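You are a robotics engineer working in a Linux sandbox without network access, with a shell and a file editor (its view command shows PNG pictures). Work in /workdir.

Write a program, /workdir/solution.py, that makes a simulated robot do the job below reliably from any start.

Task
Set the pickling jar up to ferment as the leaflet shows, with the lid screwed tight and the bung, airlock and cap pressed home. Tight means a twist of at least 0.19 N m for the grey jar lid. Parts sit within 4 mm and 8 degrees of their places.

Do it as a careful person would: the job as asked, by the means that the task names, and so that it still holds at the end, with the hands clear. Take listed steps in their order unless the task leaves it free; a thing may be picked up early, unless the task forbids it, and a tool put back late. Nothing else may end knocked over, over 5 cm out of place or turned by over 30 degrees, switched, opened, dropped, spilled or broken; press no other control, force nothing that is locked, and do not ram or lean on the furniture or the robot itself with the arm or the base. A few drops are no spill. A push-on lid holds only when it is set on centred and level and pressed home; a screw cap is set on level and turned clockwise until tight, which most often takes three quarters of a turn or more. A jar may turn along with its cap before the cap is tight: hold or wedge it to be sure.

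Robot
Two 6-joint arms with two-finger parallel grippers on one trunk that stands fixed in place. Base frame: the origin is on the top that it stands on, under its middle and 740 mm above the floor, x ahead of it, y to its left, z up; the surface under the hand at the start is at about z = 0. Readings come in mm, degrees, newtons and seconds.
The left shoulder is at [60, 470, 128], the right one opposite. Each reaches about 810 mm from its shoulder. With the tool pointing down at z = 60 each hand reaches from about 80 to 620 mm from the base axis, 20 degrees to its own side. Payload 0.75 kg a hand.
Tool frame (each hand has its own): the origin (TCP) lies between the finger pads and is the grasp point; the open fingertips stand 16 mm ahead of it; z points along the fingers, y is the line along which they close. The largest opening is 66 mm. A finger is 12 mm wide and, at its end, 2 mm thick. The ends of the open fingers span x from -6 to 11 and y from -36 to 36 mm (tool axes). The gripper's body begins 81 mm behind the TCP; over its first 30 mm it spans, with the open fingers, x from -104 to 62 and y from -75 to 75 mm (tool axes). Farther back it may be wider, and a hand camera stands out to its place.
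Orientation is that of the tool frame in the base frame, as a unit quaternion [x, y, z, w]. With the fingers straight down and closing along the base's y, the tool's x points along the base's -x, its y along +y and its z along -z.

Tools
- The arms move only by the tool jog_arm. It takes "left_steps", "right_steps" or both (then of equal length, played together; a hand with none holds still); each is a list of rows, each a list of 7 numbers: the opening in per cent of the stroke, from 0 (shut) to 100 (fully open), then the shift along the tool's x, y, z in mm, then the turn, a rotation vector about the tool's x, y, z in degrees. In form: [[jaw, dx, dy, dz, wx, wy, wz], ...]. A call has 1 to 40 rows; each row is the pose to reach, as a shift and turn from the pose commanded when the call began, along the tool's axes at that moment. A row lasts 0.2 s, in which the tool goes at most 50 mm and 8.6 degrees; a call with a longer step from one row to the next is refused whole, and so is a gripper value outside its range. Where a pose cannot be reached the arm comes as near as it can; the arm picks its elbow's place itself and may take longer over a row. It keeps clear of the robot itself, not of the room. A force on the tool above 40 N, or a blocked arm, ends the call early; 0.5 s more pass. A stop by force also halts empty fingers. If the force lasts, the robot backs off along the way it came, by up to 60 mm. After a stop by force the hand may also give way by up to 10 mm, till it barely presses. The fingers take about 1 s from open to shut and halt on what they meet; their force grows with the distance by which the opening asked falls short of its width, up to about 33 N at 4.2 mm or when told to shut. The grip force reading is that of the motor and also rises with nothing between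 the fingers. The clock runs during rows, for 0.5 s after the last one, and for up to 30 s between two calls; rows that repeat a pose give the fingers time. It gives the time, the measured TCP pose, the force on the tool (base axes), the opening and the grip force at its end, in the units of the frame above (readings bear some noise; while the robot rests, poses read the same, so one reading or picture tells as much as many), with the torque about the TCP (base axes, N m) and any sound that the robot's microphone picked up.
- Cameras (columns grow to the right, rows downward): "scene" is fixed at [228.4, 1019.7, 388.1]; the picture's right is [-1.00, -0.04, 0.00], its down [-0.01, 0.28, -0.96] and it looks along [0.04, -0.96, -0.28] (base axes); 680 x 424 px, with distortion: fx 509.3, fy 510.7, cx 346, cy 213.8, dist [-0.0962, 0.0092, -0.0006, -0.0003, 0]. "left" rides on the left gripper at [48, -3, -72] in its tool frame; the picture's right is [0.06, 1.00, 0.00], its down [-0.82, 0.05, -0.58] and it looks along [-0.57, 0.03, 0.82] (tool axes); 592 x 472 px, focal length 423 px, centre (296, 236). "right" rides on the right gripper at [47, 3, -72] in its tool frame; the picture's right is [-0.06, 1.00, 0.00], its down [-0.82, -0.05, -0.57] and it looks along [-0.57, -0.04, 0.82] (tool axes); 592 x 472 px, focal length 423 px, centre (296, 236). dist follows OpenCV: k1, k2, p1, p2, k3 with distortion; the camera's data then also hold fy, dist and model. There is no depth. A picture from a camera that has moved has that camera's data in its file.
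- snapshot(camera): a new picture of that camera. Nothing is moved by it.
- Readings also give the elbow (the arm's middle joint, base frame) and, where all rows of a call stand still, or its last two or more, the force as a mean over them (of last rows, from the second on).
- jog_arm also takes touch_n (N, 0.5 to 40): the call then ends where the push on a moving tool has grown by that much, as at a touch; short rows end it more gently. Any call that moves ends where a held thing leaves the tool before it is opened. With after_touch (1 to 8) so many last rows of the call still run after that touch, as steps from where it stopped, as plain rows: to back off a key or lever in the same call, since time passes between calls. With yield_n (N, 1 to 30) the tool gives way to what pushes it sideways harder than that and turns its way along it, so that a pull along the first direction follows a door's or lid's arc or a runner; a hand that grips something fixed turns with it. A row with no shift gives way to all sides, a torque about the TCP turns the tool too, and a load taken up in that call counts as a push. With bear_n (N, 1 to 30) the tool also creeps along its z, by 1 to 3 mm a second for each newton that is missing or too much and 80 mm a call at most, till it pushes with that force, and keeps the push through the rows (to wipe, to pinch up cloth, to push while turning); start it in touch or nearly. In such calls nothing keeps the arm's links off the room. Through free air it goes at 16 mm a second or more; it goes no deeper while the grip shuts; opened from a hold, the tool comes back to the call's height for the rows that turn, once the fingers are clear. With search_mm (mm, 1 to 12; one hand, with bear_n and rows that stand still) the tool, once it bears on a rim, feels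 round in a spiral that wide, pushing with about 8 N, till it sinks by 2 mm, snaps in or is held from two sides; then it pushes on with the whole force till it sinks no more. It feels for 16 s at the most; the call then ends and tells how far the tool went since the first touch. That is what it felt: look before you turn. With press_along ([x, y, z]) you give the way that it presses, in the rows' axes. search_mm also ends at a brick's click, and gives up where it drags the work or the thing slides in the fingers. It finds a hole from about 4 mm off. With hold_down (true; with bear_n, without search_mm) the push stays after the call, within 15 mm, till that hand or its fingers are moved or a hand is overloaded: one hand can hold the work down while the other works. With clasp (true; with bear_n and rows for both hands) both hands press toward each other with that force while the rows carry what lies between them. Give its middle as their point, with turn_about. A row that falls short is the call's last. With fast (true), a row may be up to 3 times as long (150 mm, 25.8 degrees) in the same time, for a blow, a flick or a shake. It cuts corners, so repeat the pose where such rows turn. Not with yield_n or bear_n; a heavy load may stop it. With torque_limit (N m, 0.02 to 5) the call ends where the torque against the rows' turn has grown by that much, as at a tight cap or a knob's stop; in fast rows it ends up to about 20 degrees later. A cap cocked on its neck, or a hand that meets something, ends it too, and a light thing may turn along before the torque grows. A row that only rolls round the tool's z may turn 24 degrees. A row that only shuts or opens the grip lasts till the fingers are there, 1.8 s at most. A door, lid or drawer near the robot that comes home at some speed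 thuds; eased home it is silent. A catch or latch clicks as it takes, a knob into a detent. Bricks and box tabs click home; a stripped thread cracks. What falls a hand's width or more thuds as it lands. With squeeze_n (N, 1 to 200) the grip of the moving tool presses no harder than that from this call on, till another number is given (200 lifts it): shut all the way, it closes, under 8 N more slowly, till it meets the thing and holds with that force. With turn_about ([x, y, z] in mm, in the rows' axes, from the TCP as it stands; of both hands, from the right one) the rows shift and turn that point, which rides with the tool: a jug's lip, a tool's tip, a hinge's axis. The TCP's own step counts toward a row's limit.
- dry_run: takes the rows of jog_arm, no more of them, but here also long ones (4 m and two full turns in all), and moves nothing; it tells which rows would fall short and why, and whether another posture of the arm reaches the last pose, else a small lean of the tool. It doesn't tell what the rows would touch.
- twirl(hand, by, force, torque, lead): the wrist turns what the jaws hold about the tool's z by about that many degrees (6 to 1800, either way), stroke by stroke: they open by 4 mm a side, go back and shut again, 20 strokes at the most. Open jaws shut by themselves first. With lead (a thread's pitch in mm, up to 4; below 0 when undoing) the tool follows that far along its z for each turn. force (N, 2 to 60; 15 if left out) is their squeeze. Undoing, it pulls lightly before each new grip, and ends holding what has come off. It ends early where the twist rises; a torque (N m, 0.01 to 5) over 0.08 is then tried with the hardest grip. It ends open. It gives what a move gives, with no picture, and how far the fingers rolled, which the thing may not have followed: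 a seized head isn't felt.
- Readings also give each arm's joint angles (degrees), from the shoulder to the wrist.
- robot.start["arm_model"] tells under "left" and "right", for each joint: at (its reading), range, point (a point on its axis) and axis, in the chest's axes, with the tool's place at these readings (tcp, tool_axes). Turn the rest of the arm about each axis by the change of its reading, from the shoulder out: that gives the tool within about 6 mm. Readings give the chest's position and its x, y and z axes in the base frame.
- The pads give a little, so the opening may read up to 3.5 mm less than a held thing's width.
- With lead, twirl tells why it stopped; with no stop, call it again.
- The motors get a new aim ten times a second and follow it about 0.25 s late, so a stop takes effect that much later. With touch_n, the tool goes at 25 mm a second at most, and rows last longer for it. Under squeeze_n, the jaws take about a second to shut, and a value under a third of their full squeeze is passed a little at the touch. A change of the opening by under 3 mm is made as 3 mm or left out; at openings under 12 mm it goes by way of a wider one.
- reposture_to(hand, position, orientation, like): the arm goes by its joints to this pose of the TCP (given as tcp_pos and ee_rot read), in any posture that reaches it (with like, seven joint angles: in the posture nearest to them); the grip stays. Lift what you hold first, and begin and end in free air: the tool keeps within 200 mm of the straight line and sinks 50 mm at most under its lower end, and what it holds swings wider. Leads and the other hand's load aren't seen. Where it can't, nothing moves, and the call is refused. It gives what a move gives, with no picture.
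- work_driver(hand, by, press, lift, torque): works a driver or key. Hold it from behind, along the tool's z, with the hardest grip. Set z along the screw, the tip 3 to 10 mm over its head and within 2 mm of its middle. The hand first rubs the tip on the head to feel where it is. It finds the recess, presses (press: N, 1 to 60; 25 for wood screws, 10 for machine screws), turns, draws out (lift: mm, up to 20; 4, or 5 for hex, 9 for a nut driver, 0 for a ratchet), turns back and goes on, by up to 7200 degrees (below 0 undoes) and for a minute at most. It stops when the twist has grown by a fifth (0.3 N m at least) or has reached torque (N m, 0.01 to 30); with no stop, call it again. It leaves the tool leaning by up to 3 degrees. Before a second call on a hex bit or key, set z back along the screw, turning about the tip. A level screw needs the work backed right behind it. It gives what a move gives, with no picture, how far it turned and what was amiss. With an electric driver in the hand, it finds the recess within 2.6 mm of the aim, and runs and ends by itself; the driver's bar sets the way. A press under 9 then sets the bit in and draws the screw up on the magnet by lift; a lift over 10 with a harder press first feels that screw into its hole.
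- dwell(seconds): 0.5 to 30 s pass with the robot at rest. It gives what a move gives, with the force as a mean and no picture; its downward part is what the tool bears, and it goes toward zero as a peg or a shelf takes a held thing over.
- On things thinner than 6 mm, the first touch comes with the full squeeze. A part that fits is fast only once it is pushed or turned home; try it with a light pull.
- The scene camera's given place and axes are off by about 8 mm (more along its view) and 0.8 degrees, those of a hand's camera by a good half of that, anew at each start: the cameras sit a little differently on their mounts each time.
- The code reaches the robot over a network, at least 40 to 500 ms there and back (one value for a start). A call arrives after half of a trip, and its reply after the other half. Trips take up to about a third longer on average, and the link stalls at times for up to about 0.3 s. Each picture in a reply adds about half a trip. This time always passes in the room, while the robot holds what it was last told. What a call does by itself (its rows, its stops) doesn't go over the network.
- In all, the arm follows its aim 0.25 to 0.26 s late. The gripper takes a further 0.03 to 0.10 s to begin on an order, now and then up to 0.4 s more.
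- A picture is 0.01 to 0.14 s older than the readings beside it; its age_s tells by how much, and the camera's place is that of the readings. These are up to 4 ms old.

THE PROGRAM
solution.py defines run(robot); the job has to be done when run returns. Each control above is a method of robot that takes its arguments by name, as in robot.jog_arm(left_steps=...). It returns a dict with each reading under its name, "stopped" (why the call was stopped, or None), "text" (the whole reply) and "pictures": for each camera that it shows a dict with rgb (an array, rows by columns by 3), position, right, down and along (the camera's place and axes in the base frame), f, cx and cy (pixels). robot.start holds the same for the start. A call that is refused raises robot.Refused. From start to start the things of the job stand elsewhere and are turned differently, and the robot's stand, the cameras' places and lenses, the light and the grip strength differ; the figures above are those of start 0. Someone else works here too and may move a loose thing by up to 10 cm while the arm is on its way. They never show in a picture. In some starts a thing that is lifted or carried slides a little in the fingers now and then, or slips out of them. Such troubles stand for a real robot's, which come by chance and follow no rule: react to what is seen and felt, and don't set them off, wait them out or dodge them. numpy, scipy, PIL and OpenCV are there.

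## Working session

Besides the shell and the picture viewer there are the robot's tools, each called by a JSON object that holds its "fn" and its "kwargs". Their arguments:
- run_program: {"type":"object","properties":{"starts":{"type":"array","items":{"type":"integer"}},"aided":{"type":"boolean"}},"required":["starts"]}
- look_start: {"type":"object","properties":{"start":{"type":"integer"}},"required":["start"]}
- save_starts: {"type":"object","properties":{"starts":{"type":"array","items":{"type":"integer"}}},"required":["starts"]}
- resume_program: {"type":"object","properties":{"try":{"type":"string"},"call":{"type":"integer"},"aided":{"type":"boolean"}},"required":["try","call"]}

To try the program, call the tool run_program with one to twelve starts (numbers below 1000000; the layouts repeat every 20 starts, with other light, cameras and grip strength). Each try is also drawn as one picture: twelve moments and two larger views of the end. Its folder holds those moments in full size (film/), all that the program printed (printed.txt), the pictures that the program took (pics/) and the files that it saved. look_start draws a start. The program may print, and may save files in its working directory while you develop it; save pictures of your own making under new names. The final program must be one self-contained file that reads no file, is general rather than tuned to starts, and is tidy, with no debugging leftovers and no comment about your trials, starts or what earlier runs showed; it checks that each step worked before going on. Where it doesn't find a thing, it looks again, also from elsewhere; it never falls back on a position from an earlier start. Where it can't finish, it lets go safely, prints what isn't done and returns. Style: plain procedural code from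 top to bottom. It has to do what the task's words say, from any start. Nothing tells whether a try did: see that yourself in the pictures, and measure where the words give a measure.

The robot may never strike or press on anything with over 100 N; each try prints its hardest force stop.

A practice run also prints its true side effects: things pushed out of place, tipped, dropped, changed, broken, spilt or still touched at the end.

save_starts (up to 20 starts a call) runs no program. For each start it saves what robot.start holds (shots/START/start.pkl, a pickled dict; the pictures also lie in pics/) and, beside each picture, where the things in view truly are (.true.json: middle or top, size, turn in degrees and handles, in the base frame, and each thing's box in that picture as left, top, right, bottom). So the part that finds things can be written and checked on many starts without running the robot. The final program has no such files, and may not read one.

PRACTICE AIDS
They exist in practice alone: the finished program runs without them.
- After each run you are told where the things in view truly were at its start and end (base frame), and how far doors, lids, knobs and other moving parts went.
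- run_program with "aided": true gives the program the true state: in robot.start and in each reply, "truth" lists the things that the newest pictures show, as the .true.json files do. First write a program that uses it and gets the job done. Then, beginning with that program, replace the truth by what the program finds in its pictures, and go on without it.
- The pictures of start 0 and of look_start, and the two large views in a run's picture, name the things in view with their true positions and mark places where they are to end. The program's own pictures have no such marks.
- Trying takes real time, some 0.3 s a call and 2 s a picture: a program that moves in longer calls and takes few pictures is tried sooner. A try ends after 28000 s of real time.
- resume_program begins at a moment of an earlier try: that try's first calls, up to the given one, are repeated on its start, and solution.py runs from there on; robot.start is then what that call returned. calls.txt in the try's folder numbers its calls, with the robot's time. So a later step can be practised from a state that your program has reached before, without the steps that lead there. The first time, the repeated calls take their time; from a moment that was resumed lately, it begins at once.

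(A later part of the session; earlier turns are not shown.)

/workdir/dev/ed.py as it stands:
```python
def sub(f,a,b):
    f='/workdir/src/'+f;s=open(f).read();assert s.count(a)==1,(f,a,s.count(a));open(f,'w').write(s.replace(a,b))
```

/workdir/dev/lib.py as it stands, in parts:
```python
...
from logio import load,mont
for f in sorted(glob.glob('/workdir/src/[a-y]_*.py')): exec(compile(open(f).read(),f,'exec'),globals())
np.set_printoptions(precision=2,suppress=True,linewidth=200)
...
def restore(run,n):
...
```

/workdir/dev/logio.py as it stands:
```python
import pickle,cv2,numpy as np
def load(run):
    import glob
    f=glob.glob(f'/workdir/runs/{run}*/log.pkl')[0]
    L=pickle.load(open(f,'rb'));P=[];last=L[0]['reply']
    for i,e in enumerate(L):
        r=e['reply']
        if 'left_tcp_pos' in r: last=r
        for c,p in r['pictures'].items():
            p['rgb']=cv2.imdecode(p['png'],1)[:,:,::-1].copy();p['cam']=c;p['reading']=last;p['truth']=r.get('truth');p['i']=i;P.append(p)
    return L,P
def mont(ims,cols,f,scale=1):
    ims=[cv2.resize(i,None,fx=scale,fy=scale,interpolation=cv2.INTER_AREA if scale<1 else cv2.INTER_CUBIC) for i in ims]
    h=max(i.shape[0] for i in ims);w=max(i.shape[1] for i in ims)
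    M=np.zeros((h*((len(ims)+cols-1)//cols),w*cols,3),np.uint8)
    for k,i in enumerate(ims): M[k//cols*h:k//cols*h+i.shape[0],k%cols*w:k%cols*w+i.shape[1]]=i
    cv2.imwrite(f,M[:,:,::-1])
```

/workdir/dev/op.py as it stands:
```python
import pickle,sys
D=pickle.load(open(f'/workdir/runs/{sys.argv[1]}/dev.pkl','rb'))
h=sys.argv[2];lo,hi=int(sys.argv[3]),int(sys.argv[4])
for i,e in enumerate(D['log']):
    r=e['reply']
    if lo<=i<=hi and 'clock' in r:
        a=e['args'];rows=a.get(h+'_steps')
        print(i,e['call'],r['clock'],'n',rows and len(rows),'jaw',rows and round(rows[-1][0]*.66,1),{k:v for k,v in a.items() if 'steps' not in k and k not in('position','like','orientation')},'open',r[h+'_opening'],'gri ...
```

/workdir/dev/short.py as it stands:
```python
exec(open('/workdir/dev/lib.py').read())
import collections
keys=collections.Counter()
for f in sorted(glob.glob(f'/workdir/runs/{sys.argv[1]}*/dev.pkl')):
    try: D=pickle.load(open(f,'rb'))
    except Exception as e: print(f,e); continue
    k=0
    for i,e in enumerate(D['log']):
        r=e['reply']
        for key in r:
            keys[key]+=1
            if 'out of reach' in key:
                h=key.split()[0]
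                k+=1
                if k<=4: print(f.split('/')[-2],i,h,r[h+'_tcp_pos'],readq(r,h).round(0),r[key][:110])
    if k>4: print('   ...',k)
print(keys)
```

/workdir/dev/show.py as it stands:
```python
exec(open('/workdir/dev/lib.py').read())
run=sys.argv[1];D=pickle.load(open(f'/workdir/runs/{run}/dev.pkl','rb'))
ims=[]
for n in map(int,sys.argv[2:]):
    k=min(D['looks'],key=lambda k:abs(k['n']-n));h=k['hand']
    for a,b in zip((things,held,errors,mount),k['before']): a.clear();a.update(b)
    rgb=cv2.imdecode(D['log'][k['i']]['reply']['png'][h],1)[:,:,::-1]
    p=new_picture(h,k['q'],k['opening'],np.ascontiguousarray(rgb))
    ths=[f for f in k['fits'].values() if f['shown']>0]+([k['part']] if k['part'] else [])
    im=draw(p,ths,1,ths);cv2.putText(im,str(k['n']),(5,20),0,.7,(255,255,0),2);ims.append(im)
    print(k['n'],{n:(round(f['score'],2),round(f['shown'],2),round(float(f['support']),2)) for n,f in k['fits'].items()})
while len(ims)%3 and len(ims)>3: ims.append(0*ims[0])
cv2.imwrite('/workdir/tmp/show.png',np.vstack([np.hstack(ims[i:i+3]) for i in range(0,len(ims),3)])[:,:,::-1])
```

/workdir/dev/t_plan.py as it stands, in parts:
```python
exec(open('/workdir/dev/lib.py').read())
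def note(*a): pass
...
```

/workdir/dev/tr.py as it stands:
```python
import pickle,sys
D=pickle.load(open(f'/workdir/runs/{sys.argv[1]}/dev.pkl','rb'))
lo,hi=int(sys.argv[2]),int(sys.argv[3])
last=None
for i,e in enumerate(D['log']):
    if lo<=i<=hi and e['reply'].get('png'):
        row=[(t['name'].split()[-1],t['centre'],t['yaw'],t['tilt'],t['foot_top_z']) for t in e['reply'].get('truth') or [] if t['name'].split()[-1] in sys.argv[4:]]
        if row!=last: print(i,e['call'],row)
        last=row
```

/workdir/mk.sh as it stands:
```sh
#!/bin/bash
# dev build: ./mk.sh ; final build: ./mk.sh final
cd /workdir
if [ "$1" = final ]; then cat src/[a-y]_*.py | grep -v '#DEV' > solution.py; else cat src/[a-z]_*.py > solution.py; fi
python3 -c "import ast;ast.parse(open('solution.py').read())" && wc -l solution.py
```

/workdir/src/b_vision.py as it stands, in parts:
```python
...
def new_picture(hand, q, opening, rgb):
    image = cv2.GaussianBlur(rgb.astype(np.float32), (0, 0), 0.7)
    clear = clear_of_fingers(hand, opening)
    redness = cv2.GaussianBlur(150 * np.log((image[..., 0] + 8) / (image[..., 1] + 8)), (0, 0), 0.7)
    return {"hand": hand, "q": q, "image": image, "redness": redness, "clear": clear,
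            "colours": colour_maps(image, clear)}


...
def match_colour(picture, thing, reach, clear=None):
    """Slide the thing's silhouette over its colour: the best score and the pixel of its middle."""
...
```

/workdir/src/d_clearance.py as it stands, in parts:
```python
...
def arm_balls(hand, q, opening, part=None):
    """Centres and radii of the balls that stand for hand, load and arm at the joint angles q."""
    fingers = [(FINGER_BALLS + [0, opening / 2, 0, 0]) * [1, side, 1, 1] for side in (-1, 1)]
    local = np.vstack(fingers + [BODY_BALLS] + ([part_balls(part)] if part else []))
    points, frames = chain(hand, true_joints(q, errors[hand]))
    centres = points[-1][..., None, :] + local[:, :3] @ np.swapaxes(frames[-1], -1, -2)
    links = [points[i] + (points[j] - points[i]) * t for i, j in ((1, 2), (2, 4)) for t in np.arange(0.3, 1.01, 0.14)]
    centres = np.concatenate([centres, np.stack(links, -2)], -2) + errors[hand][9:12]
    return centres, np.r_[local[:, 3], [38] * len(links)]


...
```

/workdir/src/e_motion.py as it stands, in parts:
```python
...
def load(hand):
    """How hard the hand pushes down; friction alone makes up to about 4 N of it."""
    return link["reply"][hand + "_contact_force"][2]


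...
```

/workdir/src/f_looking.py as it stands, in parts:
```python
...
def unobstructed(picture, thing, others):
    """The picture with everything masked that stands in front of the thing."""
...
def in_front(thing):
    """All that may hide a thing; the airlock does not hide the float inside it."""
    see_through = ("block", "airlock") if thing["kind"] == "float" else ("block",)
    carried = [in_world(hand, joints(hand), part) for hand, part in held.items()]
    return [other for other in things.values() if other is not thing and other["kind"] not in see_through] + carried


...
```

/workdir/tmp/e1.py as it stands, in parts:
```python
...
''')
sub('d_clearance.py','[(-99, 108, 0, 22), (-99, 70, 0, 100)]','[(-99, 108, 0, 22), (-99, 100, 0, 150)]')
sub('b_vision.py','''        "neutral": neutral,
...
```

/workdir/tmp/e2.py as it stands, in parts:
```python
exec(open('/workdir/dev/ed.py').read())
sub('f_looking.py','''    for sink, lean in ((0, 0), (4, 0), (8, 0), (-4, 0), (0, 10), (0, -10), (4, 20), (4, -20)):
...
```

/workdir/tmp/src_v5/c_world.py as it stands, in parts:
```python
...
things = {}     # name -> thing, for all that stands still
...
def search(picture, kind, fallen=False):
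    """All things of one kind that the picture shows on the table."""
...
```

```bash
cd /workdir; python3 - <<'E'
exec(open('/workdir/dev/lib.py').read())
for st in (39,29,36):
    T,L,E_,M=pickle.load(open(f'/workdir/tmp/world{st}.pkl','rb'))
    print(st,{k:v['at'][:2].round() for k,v in T.items()},L)
E
grep -h "plan float" runs/0*start219/notes.txt runs/0*start79/notes.txt | cut -c1-150; sed 's#/workdir/src/#/workdir/tmp/src_v5/#' dev/lib.py > tmp/lib5.py; sed 's#/workdir/dev/lib.py#/workdir/tmp/lib5.py#' dev/t_plan.py > tmp/t_plan5.py; python3 tmp/t_plan5.py 39 29 36 23
```

```text
39 {'jar': array([372., 145.]), 'plate': array([226., 213.]), 'first weight': array([362., 277.]), 'second weight': array([183., 107.]), 'lid': array([252., -12.]), 'collar': array([261., 377.]), 'bung': array([ 193., -176.]), 'airlock': array([ 145., -101.]), 'float': array([581.,  19.]), 'cap': array([ 443., -257.]), 'block': array([369., -32.])} {'foot': array([485., 506.,   0.]), 'yaw': np.float64(0.0)}
29 {'jar': array([305.,  37.]), 'plate': array([307., 194.]), 'first weight': array([409., 251.]), 'second weight': array([443.,  87.]), 'lid': array([ 175., -273.]), 'collar': array([475., 377.]), 'bung': array([ 285., -112.]), 'airlock': array([507., -80.]), 'float': array([576.,  58.]), 'cap': array([ 349., -226.]), 'block': array([420., -94.])} {'foot': array([556., 385.,   0.]), 'yaw': np.float64(0.0)}
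36 {'jar': array([327.,  11.]), 'first weight': array([145., 140.]), 'second weight': array([210., 274.]), 'lid': array([ 176., -198.]), 'collar': array([481., 207.]), 'bung': array([ 319., -200.]), 'airlock': array([ 443., -331.]), 'float': array([537., -26.]), 'cap': array([ 400., -381.]), 'block': array([ 417., -146.]), 'plate': array([311., 211.])} {'foot': array([556., 323.,   0.]), 'yaw': np.float64(-3.0)}
[295 514] plan float left 30 35.0 -60.0 -45.0 4.07 None
[307 450] plan float left 30 35.0 -60.0 -45.0 4.1 None
39 rest0.1 pla:l0(0.0) fir:l0(0.2) sec:l0(0.0) lid:l0(0.0) [l0 336] col:l0(0.0) bun:l25(3.1) [l0] air:l-70(2.7) [l5] flo:l35(4.2) cap:r0(3.6)> cap:l0(0.1) [l5] 3s
29 rest0.2 pla:l0(0.0) fir:l0(0.1) sec:l0(0.1) lid:r15(1.0) [l0 336] col:l0(0.1) bun:r15(1.7) [l5] air:r75(4.3) [l10] flo:l25(2.3) cap:r25(2.4) [l10] 2s
36 rest0.2 pla:l5(0.3) fir:l0(0.5) sec:l5(0.3) lid:r10(0.7) [l0 336] col:l10(0.4) bun:r10(1.4) [l10] air:r-45(1.9) [l15] flo:r25(2.1) cap:r20(2.0) [l15] 2s
23 rest0.1 pla:l0(0.0) fir:l15(3.1) sec:l0(0.0) lid:r0(0.0) [r0 336] col:l0(0.0) bun:l0(0.1) [r0] air:r60(1.9) [r5] flo:r10(0.5) cap:r5(0.3) [r5] 2s
```

```bash
cd /workdir; cat > tmp/e3.py <<'E'
exec(open('/workdir/dev/ed.py').read())
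sub('d_clearance.py','''    links = [points[i] + (points[j] - points[i]) * t for i, j in ((1, 2), (2, 4)) for t in np.arange(0.3, 1.01, 0.14)]
''','''    links = [points[i] + (points[j] - points[i]) * t for i, j, first in ((1, 2, 0.58), (2, 4, 0.3))
             for t in np.arange(first, 1.01, 0.14)]
''')
E
python3 tmp/e3.py;  (python3 dev/t_plan.py $(seq 20 29) > tmp/p1.txt 2>&1 &  python3 dev/t_plan.py $(seq 30 39) > tmp/p2.txt 2>&1; wait); cat tmp/p1.txt tmp/p2.txt | sed 's/rest0.. //'
```

```text
20 pla:l-10(0.9) fir:l-5(1.1) sec:l5(0.5) lid:r15(0.7) [r0 336] col:l10(0.6) bun:r0(0.1) [r0] air:l-100(6.0)> air:l50(1.4) [r0] flo:r20(1.2) cap:r0(0.0) [r0] 6s
21 pla:l0(0.2) fir:l0(0.1) sec:l0(0.2) lid:r5(0.3) [r0 336] col:l5(0.3) bun:r0(0.1) [r0] air:r-80(3.4) [r5] flo:r-5(0.2) cap:r-5(0.1) [r5] 2s
22 pla:l-5(0.6) fir:l5(0.6) sec:l5(0.4) lid:r20(1.3) [l0 336] col:l10(0.5) bun:r10(0.8) [l10] air:l65(4.1) [l15] flo:l20(1.7) cap:l15(1.4) [l15] 2s
23 pla:l0(0.0) fir:l15(3.1) sec:l0(0.0) lid:r0(0.0) [r0 336] col:l-5(0.2) bun:l0(0.1) [r0] air:r60(1.9) [r5] flo:r10(0.5) cap:r5(0.3) [r5] 2s
24 pla:l0(0.3) fir:l0(0.1) sec:l0(0.1) lid:l20(1.1) [l0 336] col:l5(0.2) bun:r20(2.2) [l5] air:r-50(2.1) [l15] flo:r30(3.1) cap:r25(2.7) [l15] 1s
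25 pla:r10(0.6) fir:l0(3.7)> fir:r0(0.2) sec:l20(4.0) lid:r0(0.0) [r0 336] col:l25(2.6) bun:r0(0.3) [r0] air:r-60(1.9) [r0] flo:r0(0.1) cap:r15(1.1) [r0] 3s
26 pla:l0(7.2)> pla:r30(3.8) fir:l0(9.3)> fir:r25(5.9) sec:r35(8.6) lid:r30(3.9) [r35 88] col:r30(3.2) bun:r35(5.0) [r35] air:r-55(1.9) [r40] flo:r45(6.5) cap:r40(5.9) [r40] 10s
27 pla:l-10(1.2) fir:l5(1.1) sec:l10(0.7) lid:r0(0.0) [r0 336] col:l10(0.9) bun:r0(0.1) [r0] air:l110(7.4)> air:l-45(1.4) [r5] flo:r10(0.5) cap:r10(0.4) [r5] 6s
28 pla:l0(0.0) fir:l0(0.1) sec:l0(0.0) lid:l15(1.1) [l0 336] col:l0(0.0) bun:r0(3.6)> bun:l0(0.1) [l0] air:r55(1.1) [l0] flo:l0(0.1) cap:l30(2.6) [l0] 3s
29 pla:l0(0.0) fir:l0(0.1) sec:l0(0.1) lid:r15(1.0) [l0 336] col:l0(0.1) bun:r15(1.7) [l5] air:r75(4.3) [l10] flo:l25(2.3) cap:r25(2.4) [l10] 1s
30 pla:r0(0.1) fir:l0(3.6)> fir:r0(0.1) sec:l0(3.6)> sec:r0(0.0) lid:r-5(0.2) [r0 336] col:r0(0.0) bun:r0(0.1) [r0] air:r55(1.4) [r0] flo:r0(0.0) cap:r0(0.0) [r0] 4s
31 pla:r-5(0.4) fir:l5(1.2) sec:l10(0.8) lid:r0(0.0) [r0 336] col:r10(0.4) bun:r0(0.4) [r0] air:l50(1.6) [r0] flo:r0(0.0) cap:r20(1.2) [r0] 2s
32 pla:l-5(0.4) fir:l0(0.3) sec:l-5(0.3) lid:r5(0.2) [r0 336] col:l10(0.4) bun:r5(0.5) [r5] air:l-60(1.9) [r15] flo:r15(1.2) cap:r15(0.8) [r15] 2s
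33 pla:l0(0.0) fir:l0(0.1) sec:l0(0.0) lid:r5(0.2) [l0 336] col:l0(0.0) bun:r5(0.5) [l0] air:r50(1.3) [l5] flo:r15(1.2) cap:r15(0.8) [l5] 2s
34 pla:l0(0.0) fir:l0(0.0) sec:l0(0.0) lid:l25(2.2) [l0 336] col:l0(0.1) bun:l5(0.4) [l0] air:r-105v(9.8)> air:r50(1.2) [l0] flo:r0(3.6)> flo:l5(0.2) cap:l10(0.3) [l5] 8s
35 pla:l0(0.0) fir:l0(0.1) sec:l0(0.0) lid:r0(3.5)> lid:l0(0.0) [l0 336] col:l5(0.1) bun:l10(1.1) [l5] air:r-65(1.9) [l10] flo:r15(4.7)> flo:l15(0.8) cap:l30(2.7) [l10] 4s
36 pla:l5(0.5) fir:l0(0.5) sec:l5(0.3) lid:r10(0.7) [l0 336] col:l10(0.4) bun:r10(1.4) [l10] air:r-45(1.9) [l15] flo:r25(2.1) cap:r20(2.0) [l15] 1s
37 pla:l0(0.0) fir:l0(0.1) sec:l0(0.0) lid:l5(0.2) [l0 336] col:l10(0.4) bun:l10(1.0) [l0] air:r50(1.1) [l5] flo:r10(3.9)> flo:l5(0.3) cap:r0(3.6)> cap:l5(0.1) [l5] 5s
38 pla:l-15(1.8) fir:r5(0.9) sec:r0(0.0) lid:r0(0.0) [r0 336] col:r10(0.4) bun:r0(0.1) [r0] air:r-45(1.5) [r0] flo:r0(0.0) cap:r0(0.1) [r0] 2s
39 pla:l0(0.0) fir:l0(0.2) sec:l0(0.0) lid:l0(0.0) [l0 336] col:l0(0.0) bun:l25(3.1) [l0] air:l-70(2.7) [l5] flo:l35(4.2) cap:r0(3.6)> cap:l0(0.1) [l5] 3s
```

```bash
cd /workdir; python3 - <<'E'
exec(open('/workdir/dev/lib.py').read())
for run,ns in (('021_start209',(253,255,257,259)),('021_start218',(221,223,225,227))):
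  for n in ns:
    D,k=restore(run,n);h=k['hand']
    p=new_picture(h,k['q'],k['opening'],np.ascontiguousarray(cv2.imdecode(D['log'][k['i']]['reply']['png'][h],1)[:,:,::-1]))
    f=k['fits']['bung'];print(run,n,round(match_colour(p,f,2,unobstructed(p,f,in_front(things['bung'])))[0],2))
E
./mk.sh
```

```text
021_start209 253 0.22
021_start209 255 0.48
021_start209 257 0.1
021_start209 259 0.46
021_start218 221 0.48
021_start218 223 0.45
021_start218 225 0.44
021_start218 227 0.46
2000 solution.py
```

{"fn": "run_program", "kwargs": {"starts": [201,209,218,222,223,225,226,227,228,230,232,235], "aided": true}}

```text
start 201: the program ran to its end; ended at 593 s after 345 calls; force stops 1, the hardest at 40 N; side effects: none; picture: runs/023_start201/film.png
truly, at the start (base frame, mm): pickling jar middle [166.0, -29.0, 63.0], turned 177.0 degrees; white press plate middle [260.0, 130.0, 18.0], turned 24.0 degrees; stoneware weight middle [63.0, 198.0, 8.0], turned -91.0 degrees; stoneware weight middle [203.0, 380.0, 8.0], turned -137.0 degrees; green batch collar middle [214.0, 248.0, 8.0], turned 164.0 degrees; blue float middle [77.0, -216.0, 17.0], turned 165.0 degrees; grey jar lid middle [367.0, 3.0, 25.0], turned -10.0 degrees; orange rubber bung middle [221.0, -300.0, 12.0], turned -77.0 degrees; clear airlock middle [212.0, -155.0, 18.0], turned -104.0 degrees; red airlock cap middle [469.0, -113.0, 8.0], turned -102.0 degrees; leaflet middle [559.0, 315.0, 133.0], turned -91.0 degrees
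truly, at the end (base frame, mm): pickling jar middle [166.0, -30.0, 63.0], turned 176.0 degrees; white press plate middle [165.0, -30.0, 106.0], turned 9.0 degrees; stoneware weight middle [165.0, -29.0, 100.0], turned 163.0 degrees; green batch collar middle [166.0, -28.0, 138.0], turned 150.0 degrees; blue float middle [166.0, -31.0, 209.0], turned 148.0 degrees; grey jar lid middle [166.0, -30.0, 135.0], turned 157.0 degrees; orange rubber bung middle [166.0, -30.0, 161.0], turned -47.0 degrees; clear airlock middle [166.0, -30.0, 192.0], turned -15.0 degrees; red airlock cap middle [166.0, -30.0, 226.0], turned -69.0 degrees; leaflet middle [559.0, 315.0, 133.0], turned -91.0 degrees
The fermenter is set up.
2534s real, cpu 111

start 209: the simulator could not run this start; take another

start 218: the program ran to its end; ended at 786 s after 359 calls; force stops 0; side effects: none; picture: runs/023_start218/film.png
truly, at the start (base frame, mm): pickling jar middle [138.0, -85.0, 63.0], turned -154.0 degrees; white press plate middle [233.0, 224.0, 18.0], turned -90.0 degrees; stoneware weight middle [346.0, 39.0, 8.0], turned 169.0 degrees; stoneware weight middle [332.0, -93.0, 8.0], turned -41.0 degrees; green batch collar middle [178.0, 115.0, 8.0], turned -155.0 degrees; blue float middle [418.0, -82.0, 17.0], turned -130.0 degrees; grey jar lid middle [399.0, -415.0, 25.0], turned -110.0 degrees; orange rubber bung middle [24.0, -240.0, 12.0], turned 25.0 degrees; clear airlock middle [427.0, -211.0, 18.0], turned -40.0 degrees; leaflet middle [528.0, 230.0, 133.0], turned -91.0 degrees
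truly, at the end (base frame, mm): pickling jar middle [138.0, -86.0, 63.0], turned -155.0 degrees; white press plate middle [138.0, -87.0, 106.0], turned -140.0 degrees; stoneware weight middle [138.0, -87.0, 100.0], turned -88.0 degrees; green batch collar middle [138.0, -85.0, 138.0], turned -157.0 degrees; blue float middle [139.0, -85.0, 209.0], turned -97.0 degrees; grey jar lid middle [138.0, -86.0, 135.0], turned 131.0 degrees; orange rubber bung middle [138.0, -86.0, 161.0], turned 7.0 degrees; clear airlock middle [138.0, -86.0, 192.0], turned -109.0 degrees; red airlock cap middle [138.0, -86.0, 226.0], turned 163.0 degrees; leaflet middle [528.0, 230.0, 133.0], turned -91.0 degrees
first weight: the move was stopped (stopped in row 5 (right hand): the held thing left the tool; the commanded pose is now the measured one)
The fermenter is set up.
2834s real, cpu 111

start 222: the program ran to its end; ended at 876 s after 422 calls; force stops 0; side effects: none; picture: runs/023_start222/film.png
truly, at the start (base frame, mm): pickling jar middle [309.0, 3.0, 63.0], turned 105.0 degrees; white press plate middle [110.0, 148.0, 18.0], turned 64.0 degrees; stoneware weight middle [349.0, 422.0, 8.0], turned -38.0 degrees; stoneware weight middle [265.0, 414.0, 8.0], turned 63.0 degrees; green batch collar middle [280.0, 213.0, 8.0], turned 98.0 degrees; blue float middle [194.0, -37.0, 17.0], turned 109.0 degrees; grey jar lid middle [484.0, -5.0, 25.0], turned 27.0 degrees; orange rubber bung middle [363.0, -166.0, 12.0], turned 74.0 degrees; clear airlock middle [506.0, 191.0, 18.0], turned 160.0 degrees; red airlock cap middle [369.0, 135.0, 8.0], turned -105.0 degrees; leaflet middle [539.0, 473.0, 133.0], turned -103.0 degrees
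truly, at the end (base frame, mm): pickling jar middle [309.0, 3.0, 63.0], turned 105.0 degrees; white press plate middle [309.0, 1.0, 106.0], turned 78.0 degrees; stoneware weight middle [308.0, 1.0, 100.0], turned -81.0 degrees; green batch collar middle [309.0, 3.0, 138.0], turned 54.0 degrees; blue float middle [309.0, 4.0, 209.0], turned 94.0 degrees; grey jar lid middle [309.0, 3.0, 135.0], turned 180.0 degrees; orange rubber bung middle [309.0, 3.0, 161.0], turned 86.0 degrees; clear airlock middle [309.0, 3.0, 192.0], turned 58.0 degrees; red airlock cap middle [309.0, 3.0, 226.0], turned -90.0 degrees; leaflet middle [539.0, 473.0, 133.0], turned -103.0 degrees
first weight: the first weight has swung in the fingers
collar: the collar is not where it was
The fermenter is set up.
3077s real, cpu 114

start 223: the program ran to its end; ended at 616 s after 352 calls; force stops 1, the hardest at 41 N; side effects: none; picture: runs/023_start223/film.png
truly, at the start (base frame, mm): pickling jar middle [141.0, -3.0, 63.0], turned -82.0 degrees; white press plate middle [198.0, 187.0, 18.0], turned 3.0 degrees; stoneware weight middle [494.0, 6.0, 8.0], turned 90.0 degrees; stoneware weight middle [327.0, 246.0, 8.0], turned 70.0 degrees; green batch collar middle [220.0, 382.0, 8.0], turned -68.0 degrees; grey jar lid middle [326.0, -276.0, 25.0], turned -4.0 degrees; orange rubber bung middle [288.0, 72.0, 12.0], turned -175.0 degrees; clear airlock middle [200.0, -237.0, 18.0], turned 31.0 degrees; red airlock cap middle [346.0, 3.0, 8.0], turned -51.0 degrees; leaflet middle [574.0, 315.0, 133.0], turned -91.0 degrees
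truly, at the end (base frame, mm): pickling jar middle [140.0, -3.0, 63.0], turned -82.0 degrees; white press plate middle [140.0, -5.0, 106.0], turned -13.0 degrees; stoneware weight middle [140.0, -5.0, 100.0], turned 39.0 degrees; green batch collar middle [140.0, -4.0, 138.0], turned -113.0 degrees; blue float middle [142.0, -4.0, 209.0], turned 107.0 degrees; grey jar lid middle [140.0, -3.0, 135.0], turned -140.0 degrees; orange rubber bung middle [140.0, -3.0, 161.0], turned 175.0 degrees; clear airlock middle [140.0, -3.0, 192.0], turned -16.0 degrees; red airlock cap middle [140.0, -3.0, 226.0], turned -35.0 degrees; leaflet middle [574.0, 315.0, 133.0], turned -91.0 degrees
The fermenter is set up.
2492s real, cpu 108

start 225: the simulator could not run this start; take another

start 226: the program ran to its end; ended at 823 s after 518 calls; force stops 0; side effects: none; picture: runs/023_start226/film.png
truly, at the start (base frame, mm): pickling jar middle [584.0, -114.0, 63.0], turned -121.0 degrees; white press plate middle [218.0, 232.0, 18.0], turned -155.0 degrees; stoneware weight middle [493.0, 86.0, 8.0], turned 7.0 degrees; stoneware weight middle [450.0, 222.0, 8.0], turned -130.0 degrees; green batch collar middle [349.0, 125.0, 8.0], turned -56.0 degrees; blue float middle [329.0, -92.0, 17.0], turned 94.0 degrees; grey jar lid middle [154.0, -117.0, 25.0], turned -161.0 degrees; orange rubber bung middle [275.0, -167.0, 12.0], turned 49.0 degrees; clear airlock middle [244.0, 85.0, 18.0], turned -33.0 degrees; red airlock cap middle [375.0, -16.0, 8.0], turned 42.0 degrees; leaflet middle [611.0, 357.0, 133.0], turned -90.0 degrees
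truly, at the end (base frame, mm): pickling jar middle [584.0, -115.0, 63.0], turned -122.0 degrees; white press plate middle [582.0, -116.0, 106.0], turned 127.0 degrees; stoneware weight middle [583.0, -115.0, 100.0], turned 136.0 degrees; green batch collar middle [584.0, -116.0, 138.0], turned -86.0 degrees; blue float middle [584.0, -115.0, 209.0], turned 173.0 degrees; grey jar lid middle [584.0, -115.0, 135.0], turned 93.0 degrees; orange rubber bung middle [584.0, -115.0, 161.0], turned -80.0 degrees; clear airlock middle [584.0, -115.0, 192.0], turned -167.0 degrees; red airlock cap middle [584.0, -115.0, 226.0], turned 87.0 degrees; leaflet middle [611.0, 357.0, 133.0], turned -90.0 degrees
The fermenter is set up.
3132s real, cpu 115

start 227: the program ran to its end; ended at 727 s after 408 calls; force stops 2, the hardest at 40 N; side effects: none; picture: runs/023_start227/film.png
truly, at the start (base frame, mm): pickling jar middle [266.0, -40.0, 63.0], turned -19.0 degrees; white press plate middle [218.0, 137.0, 18.0], turned -23.0 degrees; stoneware weight middle [172.0, 243.0, 8.0], turned 28.0 degrees; stoneware weight middle [364.0, 386.0, 8.0], turned 120.0 degrees; green batch collar middle [339.0, 271.0, 8.0], turned 146.0 degrees; blue float middle [183.0, -316.0, 17.0], turned 101.0 degrees; grey jar lid middle [152.0, -214.0, 25.0], turned 31.0 degrees; orange rubber bung middle [491.0, -233.0, 12.0], turned 114.0 degrees; clear airlock middle [512.0, 52.0, 18.0], turned -57.0 degrees; red airlock cap middle [452.0, -39.0, 8.0], turned 81.0 degrees; leaflet middle [548.0, 343.0, 133.0], turned -84.0 degrees
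truly, at the end (base frame, mm): pickling jar middle [266.0, -41.0, 63.0], turned -19.0 degrees; white press plate middle [266.0, -41.0, 106.0], turned -21.0 degrees; stoneware weight middle [266.0, -41.0, 100.0], turned 67.0 degrees; green batch collar middle [266.0, -41.0, 138.0], turned 161.0 degrees; blue float middle [265.0, -41.0, 209.0], turned 102.0 degrees; grey jar lid middle [266.0, -41.0, 135.0], turned -164.0 degrees; orange rubber bung middle [266.0, -41.0, 161.0], turned 143.0 degrees; clear airlock middle [266.0, -41.0, 192.0], turned 126.0 degrees; red airlock cap middle [266.0, -41.0, 226.0], turned 88.0 degrees; leaflet middle [548.0, 343.0, 133.0], turned -84.0 degrees
second weight: the second weight is not where it was
The fermenter is set up.
2867s real, cpu 114

start 228: the program ran to its end; ended at 721 s after 410 calls; force stops 0; side effects: none; picture: runs/023_start228/film.png
truly, at the start (base frame, mm): pickling jar middle [329.0, 168.0, 63.0], turned 155.0 degrees; white press plate middle [112.0, 155.0, 18.0], turned -106.0 degrees; stoneware weight middle [105.0, 290.0, 8.0], turned -62.0 degrees; stoneware weight middle [265.0, 352.0, 8.0], turned -149.0 degrees; green batch collar middle [279.0, -10.0, 8.0], turned -65.0 degrees; blue float middle [114.0, 64.0, 17.0], turned 36.0 degrees; grey jar lid middle [518.0, 48.0, 25.0], turned -137.0 degrees; orange rubber bung middle [454.0, -121.0, 12.0], turned -109.0 degrees; clear airlock middle [141.0, -246.0, 18.0], turned 25.0 degrees; red airlock cap middle [238.0, -177.0, 8.0], turned -24.0 degrees; leaflet middle [603.0, 407.0, 133.0], turned -91.0 degrees
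truly, at the end (base frame, mm): pickling jar middle [329.0, 169.0, 63.0], turned 154.0 degrees; white press plate middle [329.0, 169.0, 106.0], turned -77.0 degrees; stoneware weight middle [328.0, 169.0, 100.0], turned -166.0 degrees; green batch collar middle [330.0, 168.0, 138.0], turned -51.0 degrees; blue float middle [329.0, 169.0, 209.0], turned 68.0 degrees; grey jar lid middle [329.0, 169.0, 135.0], turned 28.0 degrees; orange rubber bung middle [329.0, 169.0, 161.0], turned -52.0 degrees; clear airlock middle [329.0, 169.0, 192.0], turned -122.0 degrees; red airlock cap middle [329.0, 169.0, 226.0], turned 5.0 degrees; leaflet middle [603.0, 407.0, 133.0], turned -91.0 degrees
collar: the collar is not where it was
The fermenter is set up.
2828s real, cpu 107

start 230: the program ran to its end; ended at 655 s after 372 calls; force stops 0; side effects: none; picture: runs/023_start230/film.png
truly, at the start (base frame, mm): pickling jar middle [102.0, -219.0, 63.0], turned -12.0 degrees; white press plate middle [248.0, -5.0, 18.0], turned 115.0 degrees; stoneware weight middle [375.0, 114.0, 8.0], turned 28.0 degrees; stoneware weight middle [462.0, 106.0, 8.0], turned 56.0 degrees; green batch collar middle [284.0, -206.0, 8.0], turned -116.0 degrees; blue float middle [298.0, -112.0, 17.0], turned -135.0 degrees; grey jar lid middle [498.0, -125.0, 25.0], turned 124.0 degrees; orange rubber bung middle [323.0, -279.0, 12.0], turned 3.0 degrees; clear airlock middle [491.0, -395.0, 18.0], turned 59.0 degrees; red airlock cap middle [502.0, -272.0, 8.0], turned 118.0 degrees
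truly, at the end (base frame, mm): pickling jar middle [102.0, -220.0, 63.0], turned -12.0 degrees; white press plate middle [103.0, -219.0, 106.0], turned 129.0 degrees; stoneware weight middle [103.0, -220.0, 100.0], turned 28.0 degrees; green batch collar middle [102.0, -221.0, 138.0], turned -85.0 degrees; blue float middle [103.0, -220.0, 209.0], turned -101.0 degrees; grey jar lid middle [102.0, -220.0, 135.0], turned -12.0 degrees; orange rubber bung middle [102.0, -220.0, 161.0], turned 49.0 degrees; clear airlock middle [102.0, -220.0, 192.0], turned -87.0 degrees; red airlock cap middle [102.0, -220.0, 226.0], turned 177.0 degrees
The fermenter is set up.
2528s real, cpu 98

start 232: the simulator could not run this start; take another

start 235: the simulator could not run this start; take another
```

```bash
cd /workdir; cat > dev/sum.py <<'E'
import sys,glob,re,pickle,numpy as np
for run in sorted(glob.glob(f'/workdir/runs/{sys.argv[1]}_start*')):
    try: L=open(run+'/notes.txt').read().split('\n')
    except OSError: continue
    out=[];name=None;tries={}
    for l in L:
        m=re.search(r'gripped (.*?) \d',l)
        if m: name=m.group(1)
        if 'down base' in l: tries[name]=tries.get(name,0)+1
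        if 'TROUBLE' in l: out.append(l[:70])
        if 'out of reach' in l: out.append('SHORT')
    w=[re.findall(r"\(\[(.*?)\]",l.split('true')[1]) for l in L if 'placed second' in l and 'true' in l]
    tw=[re.search(r'turn (\S+) twist (\S+)',l).groups() for l in L if ' turn ' in l and 'twist' in l]
    seat={}
    for l in L:
        m=re.search(r'seated (.*?) (-?\d\S*) ',l)
        if m: seat[m.group(1)]=float(m.group(2))
    print(run.split('_')[-1],{k:v for k,v in tries.items() if v>1},w,'lid',tw[-1:],{k:v for k,v in seat.items() if k in('collar','bung','float')},out)
E
python3 dev/sum.py 023; python3 dev/short.py 023 | head -8 | cut -c1-200; n=$(grep -n "TROUBLE the first weight has swung" runs/023_start222/notes.txt | cut -d: -f1); sed -n "$((n-8)),$((n+8))p" runs/023_start222/notes.txt | cut -c1-220
```

```text
start201 {} [['-1.0, -2.0, 115.0', '-1.0, 1.0, 100.0']] lid [('544', '0.61')] {'collar': 0.45, 'bung': 0.9, 'float': 0.72} []
start218 {'airlock': 2} [['0.0, -1.0, 115.0', '0.0, -1.0, 100.0']] lid [('556', '0.5')] {'collar': 0.29, 'bung': 0.46, 'float': 0.49} ['[62 175] TROUBLE the move was stopped (stopped in row 5 (right hand): ']
start222 {'first weight': 2} [['-1.0, -2.0, 100.0', '1.0, -1.0, 115.0']] lid [('560', '0.51')] {'collar': 0.39, 'bung': 0.87, 'float': 0.97} ['[69 134] TROUBLE the first weight has swung in the fingers', '[243 514] TROUBLE the collar is not where it was']
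start223 {} [['0.0, -3.0, 115.0', '-1.0, -2.0, 100.0']] lid [('544', '0.59')] {'collar': 0.24, 'bung': 0.49, 'float': 0.78} []
start226 {} [['-1.0, -3.0, 115.0', '-1.0, 0.0, 100.0']] lid [('540', '0.7')] {'collar': 0.61, 'bung': 0.8, 'float': 0.28} []
start227 {'lid': 2} [['2.0, 0.0, 115.0', '0.0, -1.0, 100.0']] lid [('568', '0.48')] {'collar': 0.43, 'bung': 0.86, 'float': 0.95} ['[81 148] TROUBLE the second weight is not where it was']
start228 {'cap': 2} [['0.0, -1.0, 115.0', '-1.0, 0.0, 100.0']] lid [('560', '0.52')] {'collar': 0.64, 'bung': 0.87, 'float': 0.79} ['[187 323] TROUBLE the collar is not where it was']
start230 {} [['1.0, 0.0, 100.0', '1.0, 2.0, 115.0']] lid [('552', '0.46')] {'collar': 0.54, 'bung': 0.87, 'float': 0.74} []
Counter({'stopped': 3194, 'truth': 3194, 'png': 3194, 'clock': 2425, 'left_tcp_pos': 2425, 'left_ee_rot': 2425, 'left_contact_force': 2425, 'left_ft_torque': 2425, 'left_opening': 2425, 'left_gripper_
[60 117]    look r jar:0.97/1.0[ 0.5  9.6 -3.9]
[62 123]    look l plate:0.76/0.2[ 0.4 -0.2  2.1] part 0.53 [ 0.4  0.  11.9] [-5.2  0. ] mine [ -0.5  -1.5 167.5] true [ -2.  -6. 164.] tilt 1
[64 127]    look l plate:0.85/0.2[0.5 0.2 1. ] part 0.57 [ 0.4  0.  11.9] [-5.2  0. ] mine [ -0.3  -3.  140.3] true [ -2.  -8. 138.] tilt 1
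[65 127]    look r jar:0.97/1.0[ 0.3  6.1 -1.3]
[66 130]    after trim base [-0.4  0.4 24.4] tilt [ 0.1 -0.1] F [-2.4, 4.1, -0.3] Mz 0.0 open 44.2
[67 132]     lower 120 miss [-0.4 -1.2  1. ] F 13.1 None
[67 132]    down base [-0.4 -1.3 17. ] tilt [-0.1  0.2] F [3.7, -7.3, 13.1] Mz -0.05 open 43.7
[69 134]    look l plate:0.71/0.2[0.4 0.3 0.4] part 0.35 [ 0.4  0.  11.9] [-5.2  0. ] mine [ -0.2   0.5 143. ] true [ -2.  -5. 141.] tilt 28
[69 134] TROUBLE the first weight has swung in the fingers
[73 143]    look l  part 0.32 [ 0.4  0.  11.9] [-5.2  0. ]
[74 147]     lower 3 miss [2.  1.  5.1] F 5.3 None
[75 150]     lower 0 miss [2.  2.1 1.9] F 8.4 None
[81 160]    look l jar:1.00/1.0[-0.1 -0.6  6. ] plate:0.95/1.0[-0.2  0.3  0.4]
[81 160] found jar [306.2   1.9  43. ] [0. 0. 1.]
[84 172]    look r jar:1.00/1.0[0.1 1.6 2. ] plate:0.95/1.0[-0.8  0.3  0.3]
[87 183]    look l jar:1.00/1.0[-1.4  1.8  4.1] plate:0.92/1.0[-2.5  0.5 -0.2]
[89 188]    look l plate:0.97/0.9[-1.1  0.7 -0.5] first :0.22/0.7[ 2.2  0.1 -6.6]
```

```bash
cd /workdir; sed -n 14,26p runs/023_start222/notes.txt | cut -c1-200; python3 dev/op.py 023_start222 left 54 62 | cut -c1-200; python3 dev/tr.py 023_start222 50 66 weight | cut -c1-200; python3 dev/show.py 023_start222 55 62 64
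```

```text
[47 91]     lower 90 miss [-1.6 -0.4  3. ] F 3.2 None
[48 93]     lower 87.5 miss [-0.6 -0.4  0.8] F 11.0 None
[48 93]    down base [-0.4 -0.6  0.3] tilt [-0.2  0.3] F [0.6, -4.8, 11.0] Mz 0.04 open 11.5
[52 99]    look l plate:0.88/0.8[-0.4 -1.1  0.1]
[52 99]    seated plate -0.04 0.8817468 [ 0.1 -0.1  0. ]
[52 99] placed plate mine [ -0.5  -1.  106. ] true [([0.0, -1.0, 106.0], 0, 78.0)] jar [309.0, 3.0, 63.0] 105.0
[52 99] plan first weight left 10 5.0 -75.0 -120.0 0.5 None
[54 105]    look l first :0.95/0.9[0.3 1.8 3.5] second:0.94/0.5[1.1 1.7 2.6]
[56 109]    look l first :0.98/1.0[-1.3  1.4  1.7] second:1.00/0.3[-0.8  0.4  0.1]
[58 115] gripped first weight 45.8 [ 0.4  1.2 11.9] [-0.1  0.  -1. ]
[60 117]    look r jar:0.97/1.0[ 0.5  9.6 -3.9]
[62 123]    look l plate:0.76/0.2[ 0.4 -0.2  2.1] part 0.53 [ 0.4  0.  11.9] [-5.2  0. ] mine [ -0.5  -1.5 167.5] true [ -2.  -6. 164.] tilt 1
[64 127]    look l plate:0.85/0.2[0.5 0.2 1. ] part 0.57 [ 0.4  0.  11.9] [-5.2  0. ] mine [ -0.3  -3.  140.3] true [ -2.  -8. 138.] tilt 1
55 jog_arm 108.8 n 4 jaw 66.0 {} open 65.5 grip 0.0 tcp [349.7, 423.1, 48.5] F [0.4, 0.5, 3.0]  
57 jog_arm 111.7 n 5 jaw 66.0 {} open 65.5 grip 0.1 tcp [348.6, 421.3, 20.7] F [1.7, -0.7, 4.1]  
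58 jog_arm 114.7 n 2 jaw 0.0 {'squeeze_n': 200} open 45.8 grip 32.9 tcp [348.0, 421.3, 20.1] F [-0.4, -0.2, 7.4]  
59 jog_arm 116.8 n 5 jaw 0.0 {} open 45.8 grip 33.2 tcp [346.6, 420.8, 63.9] F [0.3, 0.1, -5.6]  
61 jog_arm 123.0 n 21 jaw 0.0 {} open 44.2 grip 32.9 tcp [303.5, -11.5, 177.4] F [4.8, -9.4, 2.7]  
52 snapshot [('weight', [349.0, 422.0, 8.0], -38.0, 0, [0.0, 15.0]), ('weight', [265.0, 414.0, 8.0], 63.0, 0, [0.0, 15.0])]
60 snapshot [('weight', [347.0, 422.0, 51.0], -38.0, 0, [44.0, 59.0]), ('weight', [265.0, 414.0, 8.0], 63.0, 0, [0.0, 15.0])]
62 snapshot [('weight', [307.0, -3.0, 164.0], -82.0, 1, [156.0, 172.0]), ('weight', [265.0, 414.0, 8.0], 63.0, 0, [0.0, 15.0])]
64 snapshot [('weight', [307.0, -5.0, 138.0], -82.0, 1, [130.0, 146.0]), ('weight', [265.0, 414.0, 8.0], 63.0, 0, [0.0, 15.0])]
54 {'first weight': (0.87, np.float64(0.94), 0.95), 'second weight': (0.6, np.float64(0.54), 0.94), 'collar': (0.94, np.float64(0.54), 0.84), 'airlock': (0.23, 0.0, 0.0), 'cap': (0.98, np.float64(0.96), 1.0)}
62 {'jar': (0.33, 0.0, 0.0), 'bung': (0.0, 0.0, 0.0), 'float': (0.0, 0.0, 0.0), 'plate': (0.6, np.float64(0.24), 0.76)}
64 {'jar': (0.4, 0.0, 0.0), 'bung': (0.0, 0.0, 0.0), 'float': (0.0, 0.0, 0.0), 'plate': (0.6, np.float64(0.19), 0.85)}
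```

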